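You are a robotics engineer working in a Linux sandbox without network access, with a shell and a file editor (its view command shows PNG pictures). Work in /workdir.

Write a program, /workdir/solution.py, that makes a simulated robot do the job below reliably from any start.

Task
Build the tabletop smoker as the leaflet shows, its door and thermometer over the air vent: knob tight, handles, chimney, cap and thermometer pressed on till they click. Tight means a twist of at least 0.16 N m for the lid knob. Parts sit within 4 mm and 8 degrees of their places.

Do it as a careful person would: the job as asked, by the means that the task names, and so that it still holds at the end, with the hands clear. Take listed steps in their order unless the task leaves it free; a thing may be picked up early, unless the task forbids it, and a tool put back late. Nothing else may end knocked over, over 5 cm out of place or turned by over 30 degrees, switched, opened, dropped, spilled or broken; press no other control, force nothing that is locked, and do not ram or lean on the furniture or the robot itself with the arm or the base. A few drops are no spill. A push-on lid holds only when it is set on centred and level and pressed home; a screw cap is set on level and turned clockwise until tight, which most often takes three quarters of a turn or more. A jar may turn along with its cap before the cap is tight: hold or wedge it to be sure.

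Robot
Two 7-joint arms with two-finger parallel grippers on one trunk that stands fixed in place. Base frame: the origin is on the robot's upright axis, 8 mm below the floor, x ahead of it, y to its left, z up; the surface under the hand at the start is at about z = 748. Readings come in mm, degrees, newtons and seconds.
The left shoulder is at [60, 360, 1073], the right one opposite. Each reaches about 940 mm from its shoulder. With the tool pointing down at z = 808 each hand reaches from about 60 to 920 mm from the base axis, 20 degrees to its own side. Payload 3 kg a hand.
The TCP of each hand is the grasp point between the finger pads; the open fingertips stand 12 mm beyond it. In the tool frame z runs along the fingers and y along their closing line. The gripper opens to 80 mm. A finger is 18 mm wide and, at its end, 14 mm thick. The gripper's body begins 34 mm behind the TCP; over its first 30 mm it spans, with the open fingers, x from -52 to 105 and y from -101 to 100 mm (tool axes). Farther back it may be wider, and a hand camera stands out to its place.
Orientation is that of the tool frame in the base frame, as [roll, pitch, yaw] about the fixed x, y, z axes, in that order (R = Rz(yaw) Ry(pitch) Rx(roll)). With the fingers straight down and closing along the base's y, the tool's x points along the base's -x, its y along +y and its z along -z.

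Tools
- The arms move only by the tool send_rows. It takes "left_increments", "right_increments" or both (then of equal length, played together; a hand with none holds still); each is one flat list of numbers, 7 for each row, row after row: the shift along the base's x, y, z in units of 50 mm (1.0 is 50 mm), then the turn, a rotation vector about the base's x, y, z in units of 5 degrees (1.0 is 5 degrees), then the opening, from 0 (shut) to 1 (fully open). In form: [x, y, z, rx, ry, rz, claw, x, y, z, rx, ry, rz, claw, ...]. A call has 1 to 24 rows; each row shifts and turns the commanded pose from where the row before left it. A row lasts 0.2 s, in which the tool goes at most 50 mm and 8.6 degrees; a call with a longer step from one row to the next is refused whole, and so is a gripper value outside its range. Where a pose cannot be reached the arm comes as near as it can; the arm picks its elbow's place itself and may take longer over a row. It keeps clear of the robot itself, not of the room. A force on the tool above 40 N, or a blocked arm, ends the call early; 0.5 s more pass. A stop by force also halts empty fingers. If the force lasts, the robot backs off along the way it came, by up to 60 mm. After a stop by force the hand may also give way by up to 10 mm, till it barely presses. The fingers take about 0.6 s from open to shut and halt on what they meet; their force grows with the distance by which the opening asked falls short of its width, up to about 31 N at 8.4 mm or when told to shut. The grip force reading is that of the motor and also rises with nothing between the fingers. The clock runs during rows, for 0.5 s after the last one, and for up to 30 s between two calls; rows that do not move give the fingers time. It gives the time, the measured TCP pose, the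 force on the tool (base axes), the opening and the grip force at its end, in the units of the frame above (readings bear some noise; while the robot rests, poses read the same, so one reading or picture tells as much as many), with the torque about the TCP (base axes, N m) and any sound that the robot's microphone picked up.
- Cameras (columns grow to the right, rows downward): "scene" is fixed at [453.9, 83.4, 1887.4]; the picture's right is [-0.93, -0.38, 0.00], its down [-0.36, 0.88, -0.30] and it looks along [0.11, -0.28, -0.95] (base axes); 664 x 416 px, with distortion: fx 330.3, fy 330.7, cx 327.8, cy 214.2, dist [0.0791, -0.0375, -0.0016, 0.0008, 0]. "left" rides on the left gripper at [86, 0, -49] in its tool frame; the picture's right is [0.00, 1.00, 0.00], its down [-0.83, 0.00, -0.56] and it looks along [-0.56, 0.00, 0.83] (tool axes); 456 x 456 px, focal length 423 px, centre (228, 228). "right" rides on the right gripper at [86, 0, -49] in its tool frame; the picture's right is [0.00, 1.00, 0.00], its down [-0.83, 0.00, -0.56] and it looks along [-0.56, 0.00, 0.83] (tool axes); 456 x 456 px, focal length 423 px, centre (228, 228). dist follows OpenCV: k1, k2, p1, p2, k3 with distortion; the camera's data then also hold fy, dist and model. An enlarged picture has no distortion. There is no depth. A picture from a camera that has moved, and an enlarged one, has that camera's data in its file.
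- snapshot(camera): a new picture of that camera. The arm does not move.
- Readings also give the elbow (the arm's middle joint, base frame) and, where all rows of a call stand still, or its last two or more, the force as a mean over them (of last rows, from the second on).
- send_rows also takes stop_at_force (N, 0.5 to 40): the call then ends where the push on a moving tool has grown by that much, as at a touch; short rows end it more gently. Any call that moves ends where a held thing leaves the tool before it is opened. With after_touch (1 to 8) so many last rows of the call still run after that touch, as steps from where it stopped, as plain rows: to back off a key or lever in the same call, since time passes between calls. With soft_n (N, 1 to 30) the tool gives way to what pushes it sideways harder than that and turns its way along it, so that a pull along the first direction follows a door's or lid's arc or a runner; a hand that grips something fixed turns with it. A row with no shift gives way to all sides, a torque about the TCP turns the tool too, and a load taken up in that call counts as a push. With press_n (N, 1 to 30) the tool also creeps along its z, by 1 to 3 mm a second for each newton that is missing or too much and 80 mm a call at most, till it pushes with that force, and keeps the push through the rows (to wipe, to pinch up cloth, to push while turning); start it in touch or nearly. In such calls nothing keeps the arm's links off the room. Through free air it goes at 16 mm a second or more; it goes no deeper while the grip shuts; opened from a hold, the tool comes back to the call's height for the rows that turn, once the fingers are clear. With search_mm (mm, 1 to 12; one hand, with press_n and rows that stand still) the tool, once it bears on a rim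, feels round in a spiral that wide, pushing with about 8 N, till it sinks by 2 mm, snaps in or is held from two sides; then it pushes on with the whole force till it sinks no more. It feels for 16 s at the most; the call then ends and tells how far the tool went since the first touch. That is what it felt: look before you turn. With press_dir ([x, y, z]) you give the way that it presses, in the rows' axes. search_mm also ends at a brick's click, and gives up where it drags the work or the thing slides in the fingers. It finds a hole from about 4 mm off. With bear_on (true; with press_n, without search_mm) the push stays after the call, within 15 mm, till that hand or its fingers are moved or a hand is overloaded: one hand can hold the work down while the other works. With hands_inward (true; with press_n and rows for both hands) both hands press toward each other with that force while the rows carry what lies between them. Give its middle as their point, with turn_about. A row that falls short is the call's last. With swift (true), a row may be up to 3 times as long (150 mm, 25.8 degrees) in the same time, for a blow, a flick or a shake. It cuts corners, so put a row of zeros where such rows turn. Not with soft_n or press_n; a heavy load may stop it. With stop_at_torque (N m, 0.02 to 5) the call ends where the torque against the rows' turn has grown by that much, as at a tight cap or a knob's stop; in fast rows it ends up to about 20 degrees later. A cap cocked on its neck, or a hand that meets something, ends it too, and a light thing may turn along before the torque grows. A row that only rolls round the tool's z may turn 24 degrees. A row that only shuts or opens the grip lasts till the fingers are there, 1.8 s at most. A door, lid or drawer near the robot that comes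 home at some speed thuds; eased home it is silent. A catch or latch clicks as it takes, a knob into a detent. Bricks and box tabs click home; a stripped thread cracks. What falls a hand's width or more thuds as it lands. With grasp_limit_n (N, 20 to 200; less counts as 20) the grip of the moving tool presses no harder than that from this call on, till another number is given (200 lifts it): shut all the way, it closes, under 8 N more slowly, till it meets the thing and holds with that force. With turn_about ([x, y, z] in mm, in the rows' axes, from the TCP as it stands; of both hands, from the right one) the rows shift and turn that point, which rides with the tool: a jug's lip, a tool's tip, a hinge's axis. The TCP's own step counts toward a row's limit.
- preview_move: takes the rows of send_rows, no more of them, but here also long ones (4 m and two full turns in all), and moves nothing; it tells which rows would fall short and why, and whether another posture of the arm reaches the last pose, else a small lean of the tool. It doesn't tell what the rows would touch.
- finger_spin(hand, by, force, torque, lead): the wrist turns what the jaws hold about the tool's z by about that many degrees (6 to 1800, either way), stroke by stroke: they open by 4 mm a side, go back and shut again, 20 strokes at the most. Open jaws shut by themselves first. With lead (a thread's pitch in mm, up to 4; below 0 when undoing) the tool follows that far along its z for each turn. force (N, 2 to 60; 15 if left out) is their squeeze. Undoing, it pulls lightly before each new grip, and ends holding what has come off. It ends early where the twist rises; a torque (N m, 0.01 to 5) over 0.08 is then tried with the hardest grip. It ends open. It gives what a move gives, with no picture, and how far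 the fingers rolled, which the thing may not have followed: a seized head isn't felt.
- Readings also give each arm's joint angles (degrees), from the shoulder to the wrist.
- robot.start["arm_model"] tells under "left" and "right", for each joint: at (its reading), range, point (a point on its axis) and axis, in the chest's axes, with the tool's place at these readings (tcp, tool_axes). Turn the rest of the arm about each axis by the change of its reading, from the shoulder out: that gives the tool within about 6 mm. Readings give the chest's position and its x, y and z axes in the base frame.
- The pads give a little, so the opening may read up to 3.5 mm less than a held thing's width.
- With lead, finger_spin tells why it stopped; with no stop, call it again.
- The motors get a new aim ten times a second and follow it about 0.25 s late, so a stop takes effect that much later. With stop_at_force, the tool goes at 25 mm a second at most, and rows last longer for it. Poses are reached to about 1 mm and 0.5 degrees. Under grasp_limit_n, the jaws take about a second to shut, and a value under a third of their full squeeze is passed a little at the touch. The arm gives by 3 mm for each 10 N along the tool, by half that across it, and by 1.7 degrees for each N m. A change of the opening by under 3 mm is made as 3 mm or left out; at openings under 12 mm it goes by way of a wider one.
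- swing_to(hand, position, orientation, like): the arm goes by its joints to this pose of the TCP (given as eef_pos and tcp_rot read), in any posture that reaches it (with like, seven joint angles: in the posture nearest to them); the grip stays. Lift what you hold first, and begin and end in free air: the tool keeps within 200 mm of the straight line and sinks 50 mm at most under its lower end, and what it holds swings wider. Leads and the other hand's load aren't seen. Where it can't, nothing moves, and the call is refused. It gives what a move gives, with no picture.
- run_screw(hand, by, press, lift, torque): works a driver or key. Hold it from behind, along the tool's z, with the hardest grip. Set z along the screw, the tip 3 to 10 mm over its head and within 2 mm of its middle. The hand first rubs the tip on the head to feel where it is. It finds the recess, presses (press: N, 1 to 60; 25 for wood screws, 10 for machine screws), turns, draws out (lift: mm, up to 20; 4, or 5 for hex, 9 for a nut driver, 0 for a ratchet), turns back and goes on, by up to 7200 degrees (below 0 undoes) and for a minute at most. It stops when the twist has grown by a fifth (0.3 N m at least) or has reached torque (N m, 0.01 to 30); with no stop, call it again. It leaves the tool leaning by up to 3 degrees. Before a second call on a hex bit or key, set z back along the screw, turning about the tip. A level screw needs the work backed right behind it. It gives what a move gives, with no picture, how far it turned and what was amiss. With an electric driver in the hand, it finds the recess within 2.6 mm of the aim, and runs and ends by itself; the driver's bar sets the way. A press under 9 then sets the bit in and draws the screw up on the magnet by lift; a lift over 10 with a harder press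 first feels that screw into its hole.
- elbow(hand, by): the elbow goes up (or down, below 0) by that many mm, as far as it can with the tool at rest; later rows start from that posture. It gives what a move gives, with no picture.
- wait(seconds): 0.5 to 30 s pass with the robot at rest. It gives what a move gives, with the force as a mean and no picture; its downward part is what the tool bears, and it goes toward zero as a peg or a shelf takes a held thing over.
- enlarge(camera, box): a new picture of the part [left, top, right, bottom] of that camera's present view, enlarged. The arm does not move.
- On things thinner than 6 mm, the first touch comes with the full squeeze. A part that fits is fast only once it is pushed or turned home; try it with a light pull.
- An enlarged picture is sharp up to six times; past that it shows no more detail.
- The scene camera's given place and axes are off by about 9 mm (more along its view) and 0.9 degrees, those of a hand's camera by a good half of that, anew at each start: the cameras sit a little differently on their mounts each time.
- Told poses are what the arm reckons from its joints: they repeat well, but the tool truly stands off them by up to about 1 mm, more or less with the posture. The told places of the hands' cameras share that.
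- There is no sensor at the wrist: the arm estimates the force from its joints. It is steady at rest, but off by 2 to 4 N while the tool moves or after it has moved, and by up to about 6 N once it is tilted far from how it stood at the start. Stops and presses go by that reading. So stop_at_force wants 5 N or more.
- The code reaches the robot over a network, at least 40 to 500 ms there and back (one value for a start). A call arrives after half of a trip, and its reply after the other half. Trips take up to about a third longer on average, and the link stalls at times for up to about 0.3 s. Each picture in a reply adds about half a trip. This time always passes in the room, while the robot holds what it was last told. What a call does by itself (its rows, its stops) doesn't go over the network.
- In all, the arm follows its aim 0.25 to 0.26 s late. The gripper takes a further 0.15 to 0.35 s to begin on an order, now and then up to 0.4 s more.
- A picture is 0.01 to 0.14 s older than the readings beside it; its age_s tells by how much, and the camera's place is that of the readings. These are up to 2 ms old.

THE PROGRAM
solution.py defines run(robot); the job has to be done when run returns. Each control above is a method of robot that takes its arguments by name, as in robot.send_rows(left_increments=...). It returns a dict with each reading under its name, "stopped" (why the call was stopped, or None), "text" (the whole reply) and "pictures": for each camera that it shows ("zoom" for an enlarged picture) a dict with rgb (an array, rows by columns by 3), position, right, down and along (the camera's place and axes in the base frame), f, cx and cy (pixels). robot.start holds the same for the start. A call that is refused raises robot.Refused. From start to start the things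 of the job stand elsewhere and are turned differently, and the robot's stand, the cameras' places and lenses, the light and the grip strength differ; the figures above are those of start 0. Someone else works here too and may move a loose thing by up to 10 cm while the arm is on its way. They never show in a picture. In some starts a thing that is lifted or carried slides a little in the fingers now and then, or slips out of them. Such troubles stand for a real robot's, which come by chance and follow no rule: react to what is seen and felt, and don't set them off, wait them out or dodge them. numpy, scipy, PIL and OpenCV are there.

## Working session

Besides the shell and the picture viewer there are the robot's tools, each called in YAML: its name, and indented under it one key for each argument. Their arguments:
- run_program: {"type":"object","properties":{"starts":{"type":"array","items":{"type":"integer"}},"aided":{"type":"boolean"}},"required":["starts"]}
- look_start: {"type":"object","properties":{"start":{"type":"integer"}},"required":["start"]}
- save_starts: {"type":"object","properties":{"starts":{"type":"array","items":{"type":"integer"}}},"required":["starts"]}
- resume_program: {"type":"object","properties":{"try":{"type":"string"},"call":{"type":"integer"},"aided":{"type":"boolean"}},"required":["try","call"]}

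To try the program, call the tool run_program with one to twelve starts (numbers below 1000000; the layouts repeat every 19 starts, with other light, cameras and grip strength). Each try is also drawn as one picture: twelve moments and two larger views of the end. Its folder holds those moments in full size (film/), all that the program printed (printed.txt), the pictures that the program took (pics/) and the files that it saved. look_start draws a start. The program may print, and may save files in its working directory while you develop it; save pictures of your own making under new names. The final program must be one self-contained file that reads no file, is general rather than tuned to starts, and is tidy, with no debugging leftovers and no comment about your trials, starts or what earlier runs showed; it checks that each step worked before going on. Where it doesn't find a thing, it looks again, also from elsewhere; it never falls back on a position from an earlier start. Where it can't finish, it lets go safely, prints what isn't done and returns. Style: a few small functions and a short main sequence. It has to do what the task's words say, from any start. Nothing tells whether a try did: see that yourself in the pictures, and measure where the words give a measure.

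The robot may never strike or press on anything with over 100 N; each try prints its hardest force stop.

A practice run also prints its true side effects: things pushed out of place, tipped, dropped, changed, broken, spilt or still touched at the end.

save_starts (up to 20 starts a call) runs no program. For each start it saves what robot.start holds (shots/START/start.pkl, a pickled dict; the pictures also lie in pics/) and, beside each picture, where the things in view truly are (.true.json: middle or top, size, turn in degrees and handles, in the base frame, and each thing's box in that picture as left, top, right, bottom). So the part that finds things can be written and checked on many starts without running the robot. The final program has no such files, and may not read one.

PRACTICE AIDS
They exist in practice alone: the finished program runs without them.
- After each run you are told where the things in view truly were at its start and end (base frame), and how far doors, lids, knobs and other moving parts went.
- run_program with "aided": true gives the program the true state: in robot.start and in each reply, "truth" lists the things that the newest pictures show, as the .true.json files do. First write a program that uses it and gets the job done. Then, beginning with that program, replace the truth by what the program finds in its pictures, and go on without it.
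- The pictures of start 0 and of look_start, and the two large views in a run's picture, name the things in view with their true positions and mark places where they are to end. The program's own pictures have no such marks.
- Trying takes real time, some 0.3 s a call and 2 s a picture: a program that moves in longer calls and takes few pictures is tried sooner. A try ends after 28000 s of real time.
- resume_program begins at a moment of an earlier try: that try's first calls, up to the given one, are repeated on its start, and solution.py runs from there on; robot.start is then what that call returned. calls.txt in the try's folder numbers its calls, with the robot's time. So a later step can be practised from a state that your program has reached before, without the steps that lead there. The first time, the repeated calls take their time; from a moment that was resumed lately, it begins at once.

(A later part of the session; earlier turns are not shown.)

View /workdir/pics/a.png

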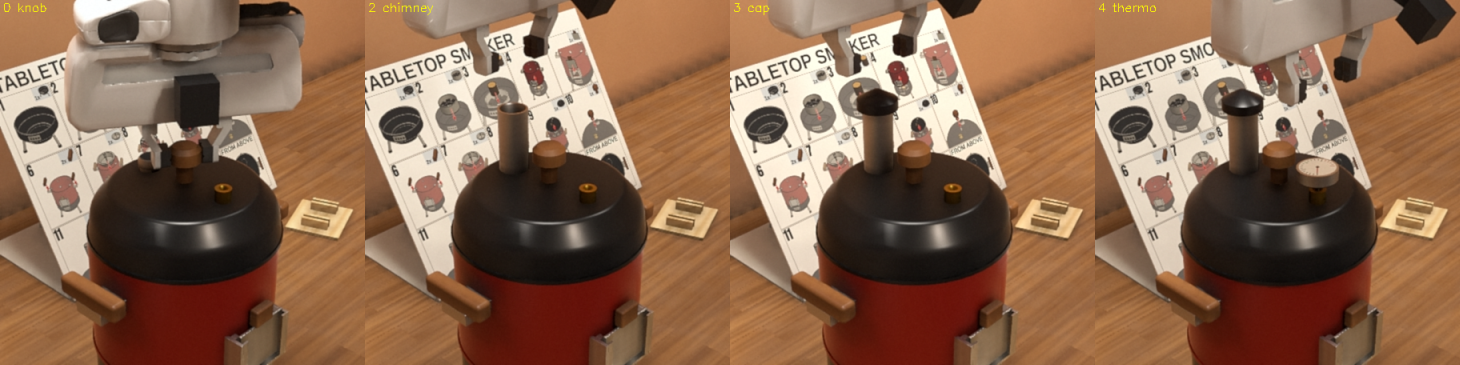

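```bash
cd /workdir && ls && cat dev.py
```

```text
ba.py
cal0.pkl
dev.py
lay.py
m0.pkl
mont.py
pics
runs
sh.py
shots
solution.py
start0
t1.py
t2.py
t3.py
t4.py
tri.py
import numpy as np, time, pickle
from scipy.spatial.transform import Rotation as Rot
DOWN=np.diag([-1.,1,-1])
def Rz(a): return Rot.from_euler('z',a,degrees=True).as_matrix()
def Ry(a): return Rot.from_euler('y',a,degrees=True).as_matrix()
def Rx(a): return Rot.from_euler('x',a,degrees=True).as_matrix()
def ori(yaw,tilt=0,roll=0): return Rz(yaw)@Ry(-tilt)@Rx(roll)@DOWN
class Dev:
    def __init__(s,robot):
        s.r=robot; s.last=dict(robot.start); s.open={h:min(1,robot.start[h+'_width']/80) for h in('left','right')}; s.log=[]
    def upd(s,r):
        s.last.update(r); return r
    def pose(s,h): return np.array(s.last[h+'_eef_pos']),Rot.from_euler('xyz',s.last[h+'_tcp_rot'],degrees=True).as_matrix()
    def split(s,h,p,R):
        ax=np.cross([0,0,-1],R[:,2]); n=np.linalg.norm(ax); t=ax/max(n,1e-9)*np.arctan2(n,-R[2,2])
        Y=Rot.from_rotvec(-t).as_matrix()@R@DOWN; yaw=np.degrees(np.arctan2(Y[1,0],Y[0,0]))
        sg=1 if h=='left' else -1; mid=np.degrees(np.arctan2(p[1]-360*sg,p[0]-60))-45*sg
        return np.r_[p,np.degrees(t),(yaw-mid+180)%360-180+mid]
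    def go(s,h,p,R=None,op=None,step=45,**kw):
        p0,R0=s.pose(h)
        if R is None: R=R0
        if op is not None: s.open[h]=op/80
        a,b=s.split(h,p0,R0),s.split(h,np.array(p,float),R); d=b-a
        n=int(max(1,np.ceil(np.linalg.norm(d[:3])/step),np.ceil((np.linalg.norm(d[3:6])+abs(d[6]))/8)))
        rows=[];Rp=R0
        for k in range(1,n+1):
            c=a+d*k/n; Rk=Rot.from_rotvec(c[3:6],degrees=True).as_matrix()@Rz(c[6])@DOWN
            rows.append(list(d[:3]/n/50)+list(Rot.from_matrix(Rk@Rp.T).as_rotvec(degrees=True)/5)+[s.open[h]]); Rp=Rk
        for k in range(0,n,24):
            r=s.upd(s.r.send_rows(**{h+'_increments':[float(x) for x in np.ravel(rows[k:k+24])]},**kw))
            if r['stopped']: print('STOP',r['stopped'][:75]); break
        return r
    def rows(s,h,rows,**kw):
        return s.upd(s.r.send_rows(**{h+'_increments':[float(x) for r in rows for x in list(np.array(r[:3])/50)+list(np.array((list(r)+[0,0,0])[3:6])/5)+[s.open[h]]]},**kw))
    def st(s,h,tag=''):
        l=s.last; print(tag,l['clock'],l[h+'_eef_pos'],l[h+'_tcp_rot'],'F',l[h+'_ft_force'],'T',l[h+'_ft_torque'],'w',l[h+'_width'],l[h+'_grasp_force'],'q',l[h+'_joint angles'],[x for x in l['text'].split('\n') if not x.startswith(('left_','right_','chest','clock')) and 'joints allow' not in x])
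    def view(s,h,target,dist,R):
        along=R@np.array([-.562,0,.827]); p=np.array(target)-along*dist-R@np.array([86,0,-49.])
        r=s.go(h,p,R); s.upd(s.r.wait(seconds=.6))
        if np.linalg.norm(s.pose(h)[0]-p)>3: print('view short',p.round(),(s.pose(h)[0]-p).round(1))
    def snap(s,cam,tag='',box=None):
        r=s.r.snapshot(camera=cam) if box is None else s.r.enlarge(camera=cam,box=box)
        p=dict(list(r['pictures'].values())[0]); p['cam']=cam; p['tag']=tag; p['truth']=r.get('truth')
        p['tools']={h:s.pose(h) for h in ('left','right')}; p['q']={h:s.last[h+'_joint angles'] for h in ('left','right')}; p['w']={h:s.last[h+'_width'] for h in ('left','right')}
        s.log.append(p); return p
    def save(s): pickle.dump(s.log,open('log.pkl','wb'))
    def tr(s,*names,cam='scene',box=None):
        q=s.snap(cam,names[0],box)
        for x in q['truth']:
            if any(n in x['name'] for n in names): print('   TRUE',x['name'],x['centre'],x['yaw']+90,x['tilt'],x['foot_top_z'])
    def s(s,h,tag=''):
        l=s.last; print(tag,l[h+'_eef_pos'],'F',l[h+'_ft_force'],'T',l[h+'_ft_torque'],'w',l[h+'_width'],[x[:150] for x in l['text'].split('\n') if not x.startswith(('left_','right_','chest','clock','stopped in')) and 'joints allow' not in x])
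    def pick(s,h,p,R,op,up=1050):
        p=np.array(p,float); s.go(h,[p[0],p[1],up],R,op); s.go(h,p+[0,0,40],R); s.go(h,p+[0,0,20],R); s.go(h,p,R,stop_at_force=8); s.s(h,'at')
        s.open[h]=0; s.rows(h,[[0,0,0]]*3); s.rows(h,[[0,0,10]]*5); s.go(h,[p[0],p[1],up],R); s.s(h,'lifted')
    def over(s,h,p,R,dz,up=1050):
        p=np.array(p,float); s.go(h,[p[0],p[1],up],R,step=30); s.go(h,p+[0,0,dz+3],R,step=30); s.go(h,p+[0,0,dz],R)
    def leave(s,h,op,up=1050):
        s.open[h]=op/80; s.rows(h,[[0,0,0]]*3); p,R=s.pose(h); s.go(h,p-R[:,2]*30,step=10); p,R=s.pose(h); s.go(h,[p[0],p[1],up])
def posture(h,p,R):
    sg=1 if h=='left' else -1; S=np.array([60,360*sg,1073.]); z=R[:,2]; F=np.array(p)-207*z-S
    fore=F*[1,1,0]
    for _ in range(12):
        u=fore-(fore@z)*z; u/=np.linalg.norm(u); W=F-88*u; D=np.linalg.norm(W)
        el=np.arcsin(W[2]/D)+np.arccos(np.clip((326.6**2+D*D-392.8**2)/(2*326.6*D),-1,1)); az=np.arctan2(W[1],W[0])
        out=np.array([np.cos(az),np.sin(az),0]); E=326.6*(out*np.cos(el)+[0,0,np.sin(el)])
        e2=np.arctan2((W-E)[2],(W-E)@out)-np.radians(12.1); fore=out*np.cos(e2)+[0,0,np.sin(e2)]
        if fore@u<0: fore=-fore
    fore=out*np.cos(e2)+[0,0,np.sin(e2)]; side=np.cross([0,0,1],out); a6=np.cross(u,z)
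    q2=90-np.degrees(el)-14.6; q4=90-q2-np.degrees(e2)
    ang=lambda a,b,n: np.degrees(np.arctan2(np.cross(a,b)@n,a@b))
    return np.array([-sg*np.degrees(az),q2,0,q4,-sg*ang(side,a6,fore),90+ang(fore,u,a6),(-sg*ang(u,-R[:,0],z)+225)%360-225]).round(1),round(D)
```

```bash
cd /workdir && cat solution.py | tail -60; cat sh.py mont.py lay.py; cat ba.py tri.py; ls runs runs/011* runs/011*/film
```

```text
        return s.upd(s.r.send_rows(**{h+'_increments':[float(x) for r in rows for x in list(np.array(r[:3])/50)+list(np.array((list(r)+[0,0,0])[3:6])/5)+[s.open[h]]]},**kw))
    def st(s,h,tag=''):
        l=s.last; print(tag,l['clock'],l[h+'_eef_pos'],l[h+'_tcp_rot'],'F',l[h+'_ft_force'],'T',l[h+'_ft_torque'],'w',l[h+'_width'],l[h+'_grasp_force'],'q',l[h+'_joint angles'],[x for x in l['text'].split('\n') if not x.startswith(('left_','right_','chest','clock')) and 'joints allow' not in x])
    def view(s,h,target,dist,R):
        along=R@np.array([-.562,0,.827]); p=np.array(target)-along*dist-R@np.array([86,0,-49.])
        r=s.go(h,p,R); s.upd(s.r.wait(seconds=.6))
        if np.linalg.norm(s.pose(h)[0]-p)>3: print('view short',p.round(),(s.pose(h)[0]-p).round(1))
    def snap(s,cam,tag='',box=None):
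        r=s.r.snapshot(camera=cam) if box is None else s.r.enlarge(camera=cam,box=box)
        p=dict(list(r['pictures'].values())[0]); p['cam']=cam; p['tag']=tag; p['truth']=r.get('truth')
        p['tools']={h:s.pose(h) for h in ('left','right')}; p['q']={h:s.last[h+'_joint angles'] for h in ('left','right')}; p['w']={h:s.last[h+'_width'] for h in ('left','right')}
        s.log.append(p); return p
    def save(s): pickle.dump(s.log,open('log.pkl','wb'))
    def tr(s,*names,cam='scene',box=None):
        q=s.snap(cam,names[0],box)
        for x in q['truth']:
            if any(n in x['name'] for n in names): print('   TRUE',x['name'],x['centre'],x['yaw']+90,x['tilt'],x['foot_top_z'])
    def s(s,h,tag=''):
        l=s.last; print(tag,l[h+'_eef_pos'],'F',l[h+'_ft_force'],'T',l[h+'_ft_torque'],'w',l[h+'_width'],[x[:150] for x in l['text'].split('\n') if not x.startswith(('left_','right_','chest','clock','stopped in')) and 'joints allow' not in x])
    def pick(s,h,p,R,op,up=1050):
        p=np.array(p,float); s.go(h,[p[0],p[1],up],R,op); s.go(h,p+[0,0,40],R); s.go(h,p+[0,0,20],R); s.go(h,p,R,stop_at_force=8); s.s(h,'at')
        s.open[h]=0; s.rows(h,[[0,0,0]]*3); s.rows(h,[[0,0,10]]*5); s.go(h,[p[0],p[1],up],R); s.s(h,'lifted')
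    def over(s,h,p,R,dz,up=1050):
        p=np.array(p,float); s.go(h,[p[0],p[1],up],R,step=30); s.go(h,p+[0,0,dz+3],R,step=30); s.go(h,p+[0,0,dz],R)
    def leave(s,h,op,up=1050):
        s.open[h]=op/80; s.rows(h,[[0,0,0]]*3); p,R=s.pose(h); s.go(h,p-R[:,2]*30,step=10); p,R=s.pose(h); s.go(h,[p[0],p[1],up])
def posture(h,p,R):
    sg=1 if h=='left' else -1; S=np.array([60,360*sg,1073.]); z=R[:,2]; F=np.array(p)-207*z-S
    fore=F*[1,1,0]
    for _ in range(12):
        u=fore-(fore@z)*z; u/=np.linalg.norm(u); W=F-88*u; D=np.linalg.norm(W)
        el=np.arcsin(W[2]/D)+np.arccos(np.clip((326.6**2+D*D-392.8**2)/(2*326.6*D),-1,1)); az=np.arctan2(W[1],W[0])
        out=np.array([np.cos(az),np.sin(az),0]); E=326.6*(out*np.cos(el)+[0,0,np.sin(el)])
        e2=np.arctan2((W-E)[2],(W-E)@out)-np.radians(12.1); fore=out*np.cos(e2)+[0,0,np.sin(e2)]
        if fore@u<0: fore=-fore
    fore=out*np.cos(e2)+[0,0,np.sin(e2)]; side=np.cross([0,0,1],out); a6=np.cross(u,z)
    q2=90-np.degrees(el)-14.6; q4=90-q2-np.degrees(e2)
    ang=lambda a,b,n: np.degrees(np.arctan2(np.cross(a,b)@n,a@b))
    return np.array([-sg*np.degrees(az),q2,0,q4,-sg*ang(side,a6,fore),90+ang(fore,u,a6),(-sg*ang(u,-R[:,0],z)+225)%360-225]).round(1),round(D)
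def run(robot):
    d=Dev(robot); t=time.time(); h='right'; Z=748.4; Y=-29; d.open[h]=0; d.upd(robot.wait(seconds=.5))
    B=lambda x,y,z: np.array([647,-296.7,Z])+Rz(Y)@[x,y,z]
    bx=[128,148,328,348]
    def press(fs=(6,10,14,17,20,25)):
        for f in fs:
            if 'snap' in d.last['text']: break
            d.rows(h,[[0,0,0]]*6,press_n=f); d.s(h,f)
    for k in range(9):
        p=B(0,0,d.pose(h)[0][2]-Z)
        d.open[h]=40/80; d.rows(h,[[0,0,0]]*2); d.go(h,p,ori(170)); d.open[h]=0; d.rows(h,[[0,0,0]]*2)
        r=d.rows(h,[[0,0,0]]*2+[[0,0,0,0,0,-12]]*20,press_n=10,stop_at_torque=.25); d.st(h,k)
        if r['stopped']: break
    d.tr('knob','smoker lid',cam='left',box=bx); print([x for x in d.log[-1]['truth'] if x['name']=='leaflet'])
    for k in range(5):
        d.rows(h,[[0,0,0,0,0,-1]]*2,press_n=15); d.s(h,d.last[h+'_tcp_rot'][2])
    d.tr('knob','smoker lid',cam='left',box=bx)
    d.leave(h,45,1130)
    for name,p0,op,p,dz in [('chimney',[437.1,-284.2,808],45,B(45,0,268+50),20),('cap',[409.8,-334.3,778],54,B(45,0,328-10.5+20),20),('thermo',[467.3,-232,808],52,B(-46,0,280+10),50)]:
        d.pick(h,p0,ori(-29),op,1130); d.over(h,p,ori(-29),dz,1130); d.go(h,p-[0,0,2],ori(-29),stop_at_force=5,step=2.5); d.s(h,name); press(); d.leave(h,op,1130); d.tr(name,cam='left',box=bx)
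    d.save(); print(time.time()-t)
import sys,pickle,glob,cv2
from mont import mont
run=glob.glob(f'runs/{sys.argv[1]}*')[0]
L=pickle.load(open(run+'/log.pkl','rb'))
idx=eval(sys.argv[2]); flip=len(sys.argv)>5
ims=[]
for i in idx:
    im=L[i]['rgb'][...,::-1]
    if flip: im=im[::-1,::-1]
    im=im.copy(); cv2.putText(im,f"{i} {L[i].get('tag','')}",(3,14),0,.5,(0,255,255)); ims.append(im)
mont(ims,'pics/a.png',int(sys.argv[3]),float(sys.argv[4]))
import sys,cv2,numpy as np
def mont(files,out,cols=2,scale=1.0):
    ims=[cv2.imread(f) if isinstance(f,str) else f for f in files]
    ims=[cv2.resize(i,None,fx=scale,fy=scale,interpolation=cv2.INTER_AREA if scale<1 else cv2.INTER_CUBIC) for i in ims]
    h=max(i.shape[0] for i in ims);w=max(i.shape[1] for i in ims)
    rows=(len(ims)+cols-1)//cols
    M=np.zeros((rows*h,cols*w,3),np.uint8)
    for k,i in enumerate(ims):
        M[k//cols*h:k//cols*h+i.shape[0],k%cols*w:k%cols*w+i.shape[1]]=i
    cv2.imwrite(out,M)
if __name__=='__main__':
    mont(sys.argv[4:],sys.argv[1],int(sys.argv[2]),float(sys.argv[3]))
import json,pickle,numpy as np
for s in range(19):
    T={}
    for c in ('scene','left','right'):
        for t in json.load(open(f'shots/{s}/pics/000_{c}.true.json'))['things']:
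            T[(t['name'],tuple(t['centre']))]=t
    st=pickle.load(open(f'shots/{s}/start.pkl','rb'))
    p=st['pictures']['scene']
    print(s,'cam',p['position'],p['along'].round(2),p['f'],p['rgb'].shape[:2],'L',st['left_eef_pos'],'R',st['right_eef_pos'],st['pictures']['left']['f'],st['pictures']['left']['rgb'].shape[:2])
    print('   ',' '.join(f"{t['name'].split()[-1]}({t['centre'][0]:.0f},{t['centre'][1]:.0f},{t['yaw']:.0f})" for t in T.values()), 'z',min(t['foot_top_z'][0] for t in T.values()))
import pickle,glob,cv2,numpy as np,sys
from scipy.spatial.transform import Rotation as Rot
from scipy.optimize import least_squares
def load(*runs):
    return [p for r in runs for p in pickle.load(open(glob.glob(f'runs/{r}*')[0]+'/log.pkl','rb'))]
def told(p):
    R=np.array([p['right'],p['down'],p['along']]).T; u,_,v=np.linalg.svd(R); return np.array(p['position'],float),u@v
def cam(p,c):
    o,R=told(p); return o+R@c[:3],R@Rot.from_rotvec(c[3:6],degrees=True).as_matrix()
def rays(p,c,uv):
    o,R=cam(p,c); f=p['f']*(1+c[6]/100)
    xy=(uv+OFF-[p['cx'],p['cy']])/f; xy=xy*(1+c[7]/100*(xy**2).sum(1))[:,None]
    d=np.c_[xy,np.ones(len(uv))]@R.T; return o,d/np.linalg.norm(d,axis=1)[:,None]
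OFF=0.5
def epi(p,q,cp,cq,a,b):
    o1,d1=rays(p,cp,a);o2,d2=rays(q,cq,b); n=np.cross(d1,d2); n/=np.linalg.norm(n,axis=1)[:,None]; return n@(o2-o1)
def matches(L):
    sift=cv2.SIFT_create(contrastThreshold=.012,edgeThreshold=12); F=[]
    for p in L:
        k,d=sift.detectAndCompute(cv2.cvtColor(p['rgb'],cv2.COLOR_RGB2GRAY),None); F.append((np.array([x.pt for x in k])-.25,np.sqrt(d/d.sum(1,keepdims=True))))
    M=[];z=np.zeros(8)
    for i in range(len(L)):
        for j in range(i):
            if np.linalg.norm(L[i]['position']-L[j]['position'])<40: continue
            m=[a for a,b in cv2.BFMatcher().knnMatch(F[i][1],F[j][1],k=2) if a.distance<.72*b.distance]
            if len(m)<5: continue
            a=F[i][0][[x.queryIdx for x in m]];b=F[j][0][[x.trainIdx for x in m]]
            ok=(abs(epi(L[i],L[j],z,z,a,b))<(35 if 'scene' in(L[i]['cam'],L[j]['cam']) else 18))&(np.linalg.norm(a-b,axis=1)>3)
            if ok.sum()>=8 and ok.mean()>.4: M.append((i,j,a[ok],b[ok]))
    return M
def solve(L,M,free=1e-3):
    N=['left','right','scene']
    def res(x):
        C=dict(zip(N,x.reshape(3,8)))
        return np.concatenate([epi(L[i],L[j],C[L[i]['cam']],C[L[j]['cam']],a,b)*min(1,(40/len(a))**.5) for i,j,a,b in M]+[(x.reshape(3,8)/[20,20,20,3,3,3,free,free]).ravel()])
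    x=np.zeros(24)
    for s in (8,2,.5): x=least_squares(res,x,loss='cauchy',f_scale=s).x
    print(len(M),len(res(x)),'med',np.median(abs(res(x)))); print(x.reshape(3,8).round(2)); return dict(zip(N,x.reshape(3,8)))
if __name__=='__main__':
    L=[p for p in load(*sys.argv[1:]) if 'dist' not in p]; M=matches(L)
    for OFF in (0,.5):
        solve(L,M,5); C=solve(L,M)
    pickle.dump(C,open('cal0.pkl','wb'))
from ba import *
C=pickle.load(open('cal0.pkl','rb'))
def Rz(a): return Rot.from_euler('z',a,degrees=True).as_matrix()
def proj(p,P):
    o,R=cam(p,C[p['cam']]); q=(P-o)@R; return q[...,:2]/q[...,2:]*p['f']+[p['cx']-.5,p['cy']-.5]
def rect(p,org,yaw,axes,u,v,w,s=4,grid=10):
    "plane picture in part frame: axes='xy' (w=z) etc"
    U,V=np.meshgrid(np.arange(u[0],u[1],1/s),np.arange(v[1],v[0],-1/s))
    P=np.full(U.shape+(3,),float(w)); P[...,'xyz'.index(axes[0])]=U; P[...,'xyz'.index(axes[1])]=V
    uv=proj(p,P@Rz(yaw).T+org).astype(np.float32)
    im=cv2.remap(p['rgb'][...,::-1].copy(),uv[...,0],uv[...,1],cv2.INTER_CUBIC); im=(255*(im/255.)**.65).astype(np.uint8)
    for a in range(int(np.ceil(u[0]/grid))*grid,int(u[1]),grid):
        cv2.putText(im,str(a),(int((a-u[0])*s)-8,10),0,.35,(0,255,255))
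        for b in range(int(np.ceil(v[0]/grid))*grid,int(v[1]),grid):
            cv2.circle(im,(int((a-u[0])*s),int((v[1]-b)*s)),1,(0,255,0),-1); cv2.putText(im,str(b),(0,int((v[1]-b)*s)+4),0,.35,(0,255,255))
    return im
def radial(ps,org,rr,zz,s=4,off=(0,0)):
    "mean edge strength of circles (r,z) about an axis"
    R_,Z=np.meshgrid(np.arange(*rr,1/s),np.arange(zz[1],zz[0],-1/s)); acc=np.zeros(R_.shape); n=np.zeros(R_.shape)
    for p in ps:
        g=cv2.GaussianBlur(np.sqrt(p['rgb'].astype(np.float32)+4),(0,0),.6); gx=cv2.Sobel(g,-1,1,0)/8; gy=cv2.Sobel(g,-1,0,1)/8
        for a in np.radians(np.arange(0,360,9)):
            P=np.dstack([R_*np.cos(a),R_*np.sin(a),Z])+org; uv=proj(p,P).astype(np.float32); t=proj(p,P+[-np.sin(a),np.cos(a),0])-uv; t/=np.linalg.norm(t,axis=2,keepdims=True)
            X=cv2.remap(gx,uv[...,0],uv[...,1],1);Y=cv2.remap(gy,uv[...,0],uv[...,1],1)
            e=np.linalg.norm(X*t[...,1:]-Y*t[...,:1],axis=2); e2=np.linalg.norm(X*t[...,:1]+Y*t[...,1:],axis=2)
            acc+=np.maximum(e-2*e2,0)/(e+.6); n+=((uv>0)&(uv<p['rgb'].shape[1::-1])).all(2)
    A=acc/np.maximum(n,1)
    from scipy.ndimage import maximum_filter
    pk=np.argwhere((A==maximum_filter(A,2*s-1))); pk=sorted(pk,key=lambda k:-A[tuple(k)])[:12]
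    return A,[(round(float(R_[tuple(k)]),2),round(float(Z[tuple(k)]),2),round(float(A[tuple(k)]),2)) for k in pk]
def sees(L,P,m=40): 
    out=[]
    for p in L:
        uv=proj(p,np.array(P,float)); o,R=cam(p,C[p['cam']])
        if (uv>m).all() and (uv<np.array(p['rgb'].shape[1::-1])-m).all() and (P-o)@R[:,2]>0: out.append(p)
    return out
def circle(ps,x0):
    from scipy.optimize import minimize
    G=[]
    for p in ps:
        g=cv2.GaussianBlur(np.sqrt(p['rgb'].astype(np.float32)+4),(0,0),.8); G.append(np.sqrt((cv2.Sobel(g,-1,1,0)**2+cv2.Sobel(g,-1,0,1)**2).sum(2))/8)
    a=np.radians(np.arange(0,360,3))
    def f(x):
        P=np.c_[np.cos(a)*x[3],np.sin(a)*x[3],0*a]+x[:3]; t=0
        for p,g in zip(ps,G):
            uv=proj(p,P).astype(np.float32)[None]; e=cv2.remap(g,uv[...,0],uv[...,1],cv2.INTER_CUBIC); t+=(e/(e+1)).mean()
        return -t/len(ps)
    x0=np.array(x0,float); r=minimize(f,x0,method='Nelder-Mead',options=dict(initial_simplex=np.r_[[x0],x0+np.eye(4)*.8])); return r.x.round(2),round(-r.fun,2)
L=[p for p in load('003','004','005') if 'dist' not in p]
runs:
002_start0
003_start0
004_start0
005_start0
006_start0
007_start0
008_start0
009_start0
010_start0
011_start0
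012_start0

runs/011_start0:
calls.txt
film
film.png
log.pkl
pics
printed.txt
solution.py

runs/011_start0/film:
00_0s.png
01_25s.png
02_42s.png
03_67s.png
04_92s.png
05_112s.png
06_140s.png
07_167s.png
08_210s.png
09_269s.png
10_317s.png
11_488s.png
```

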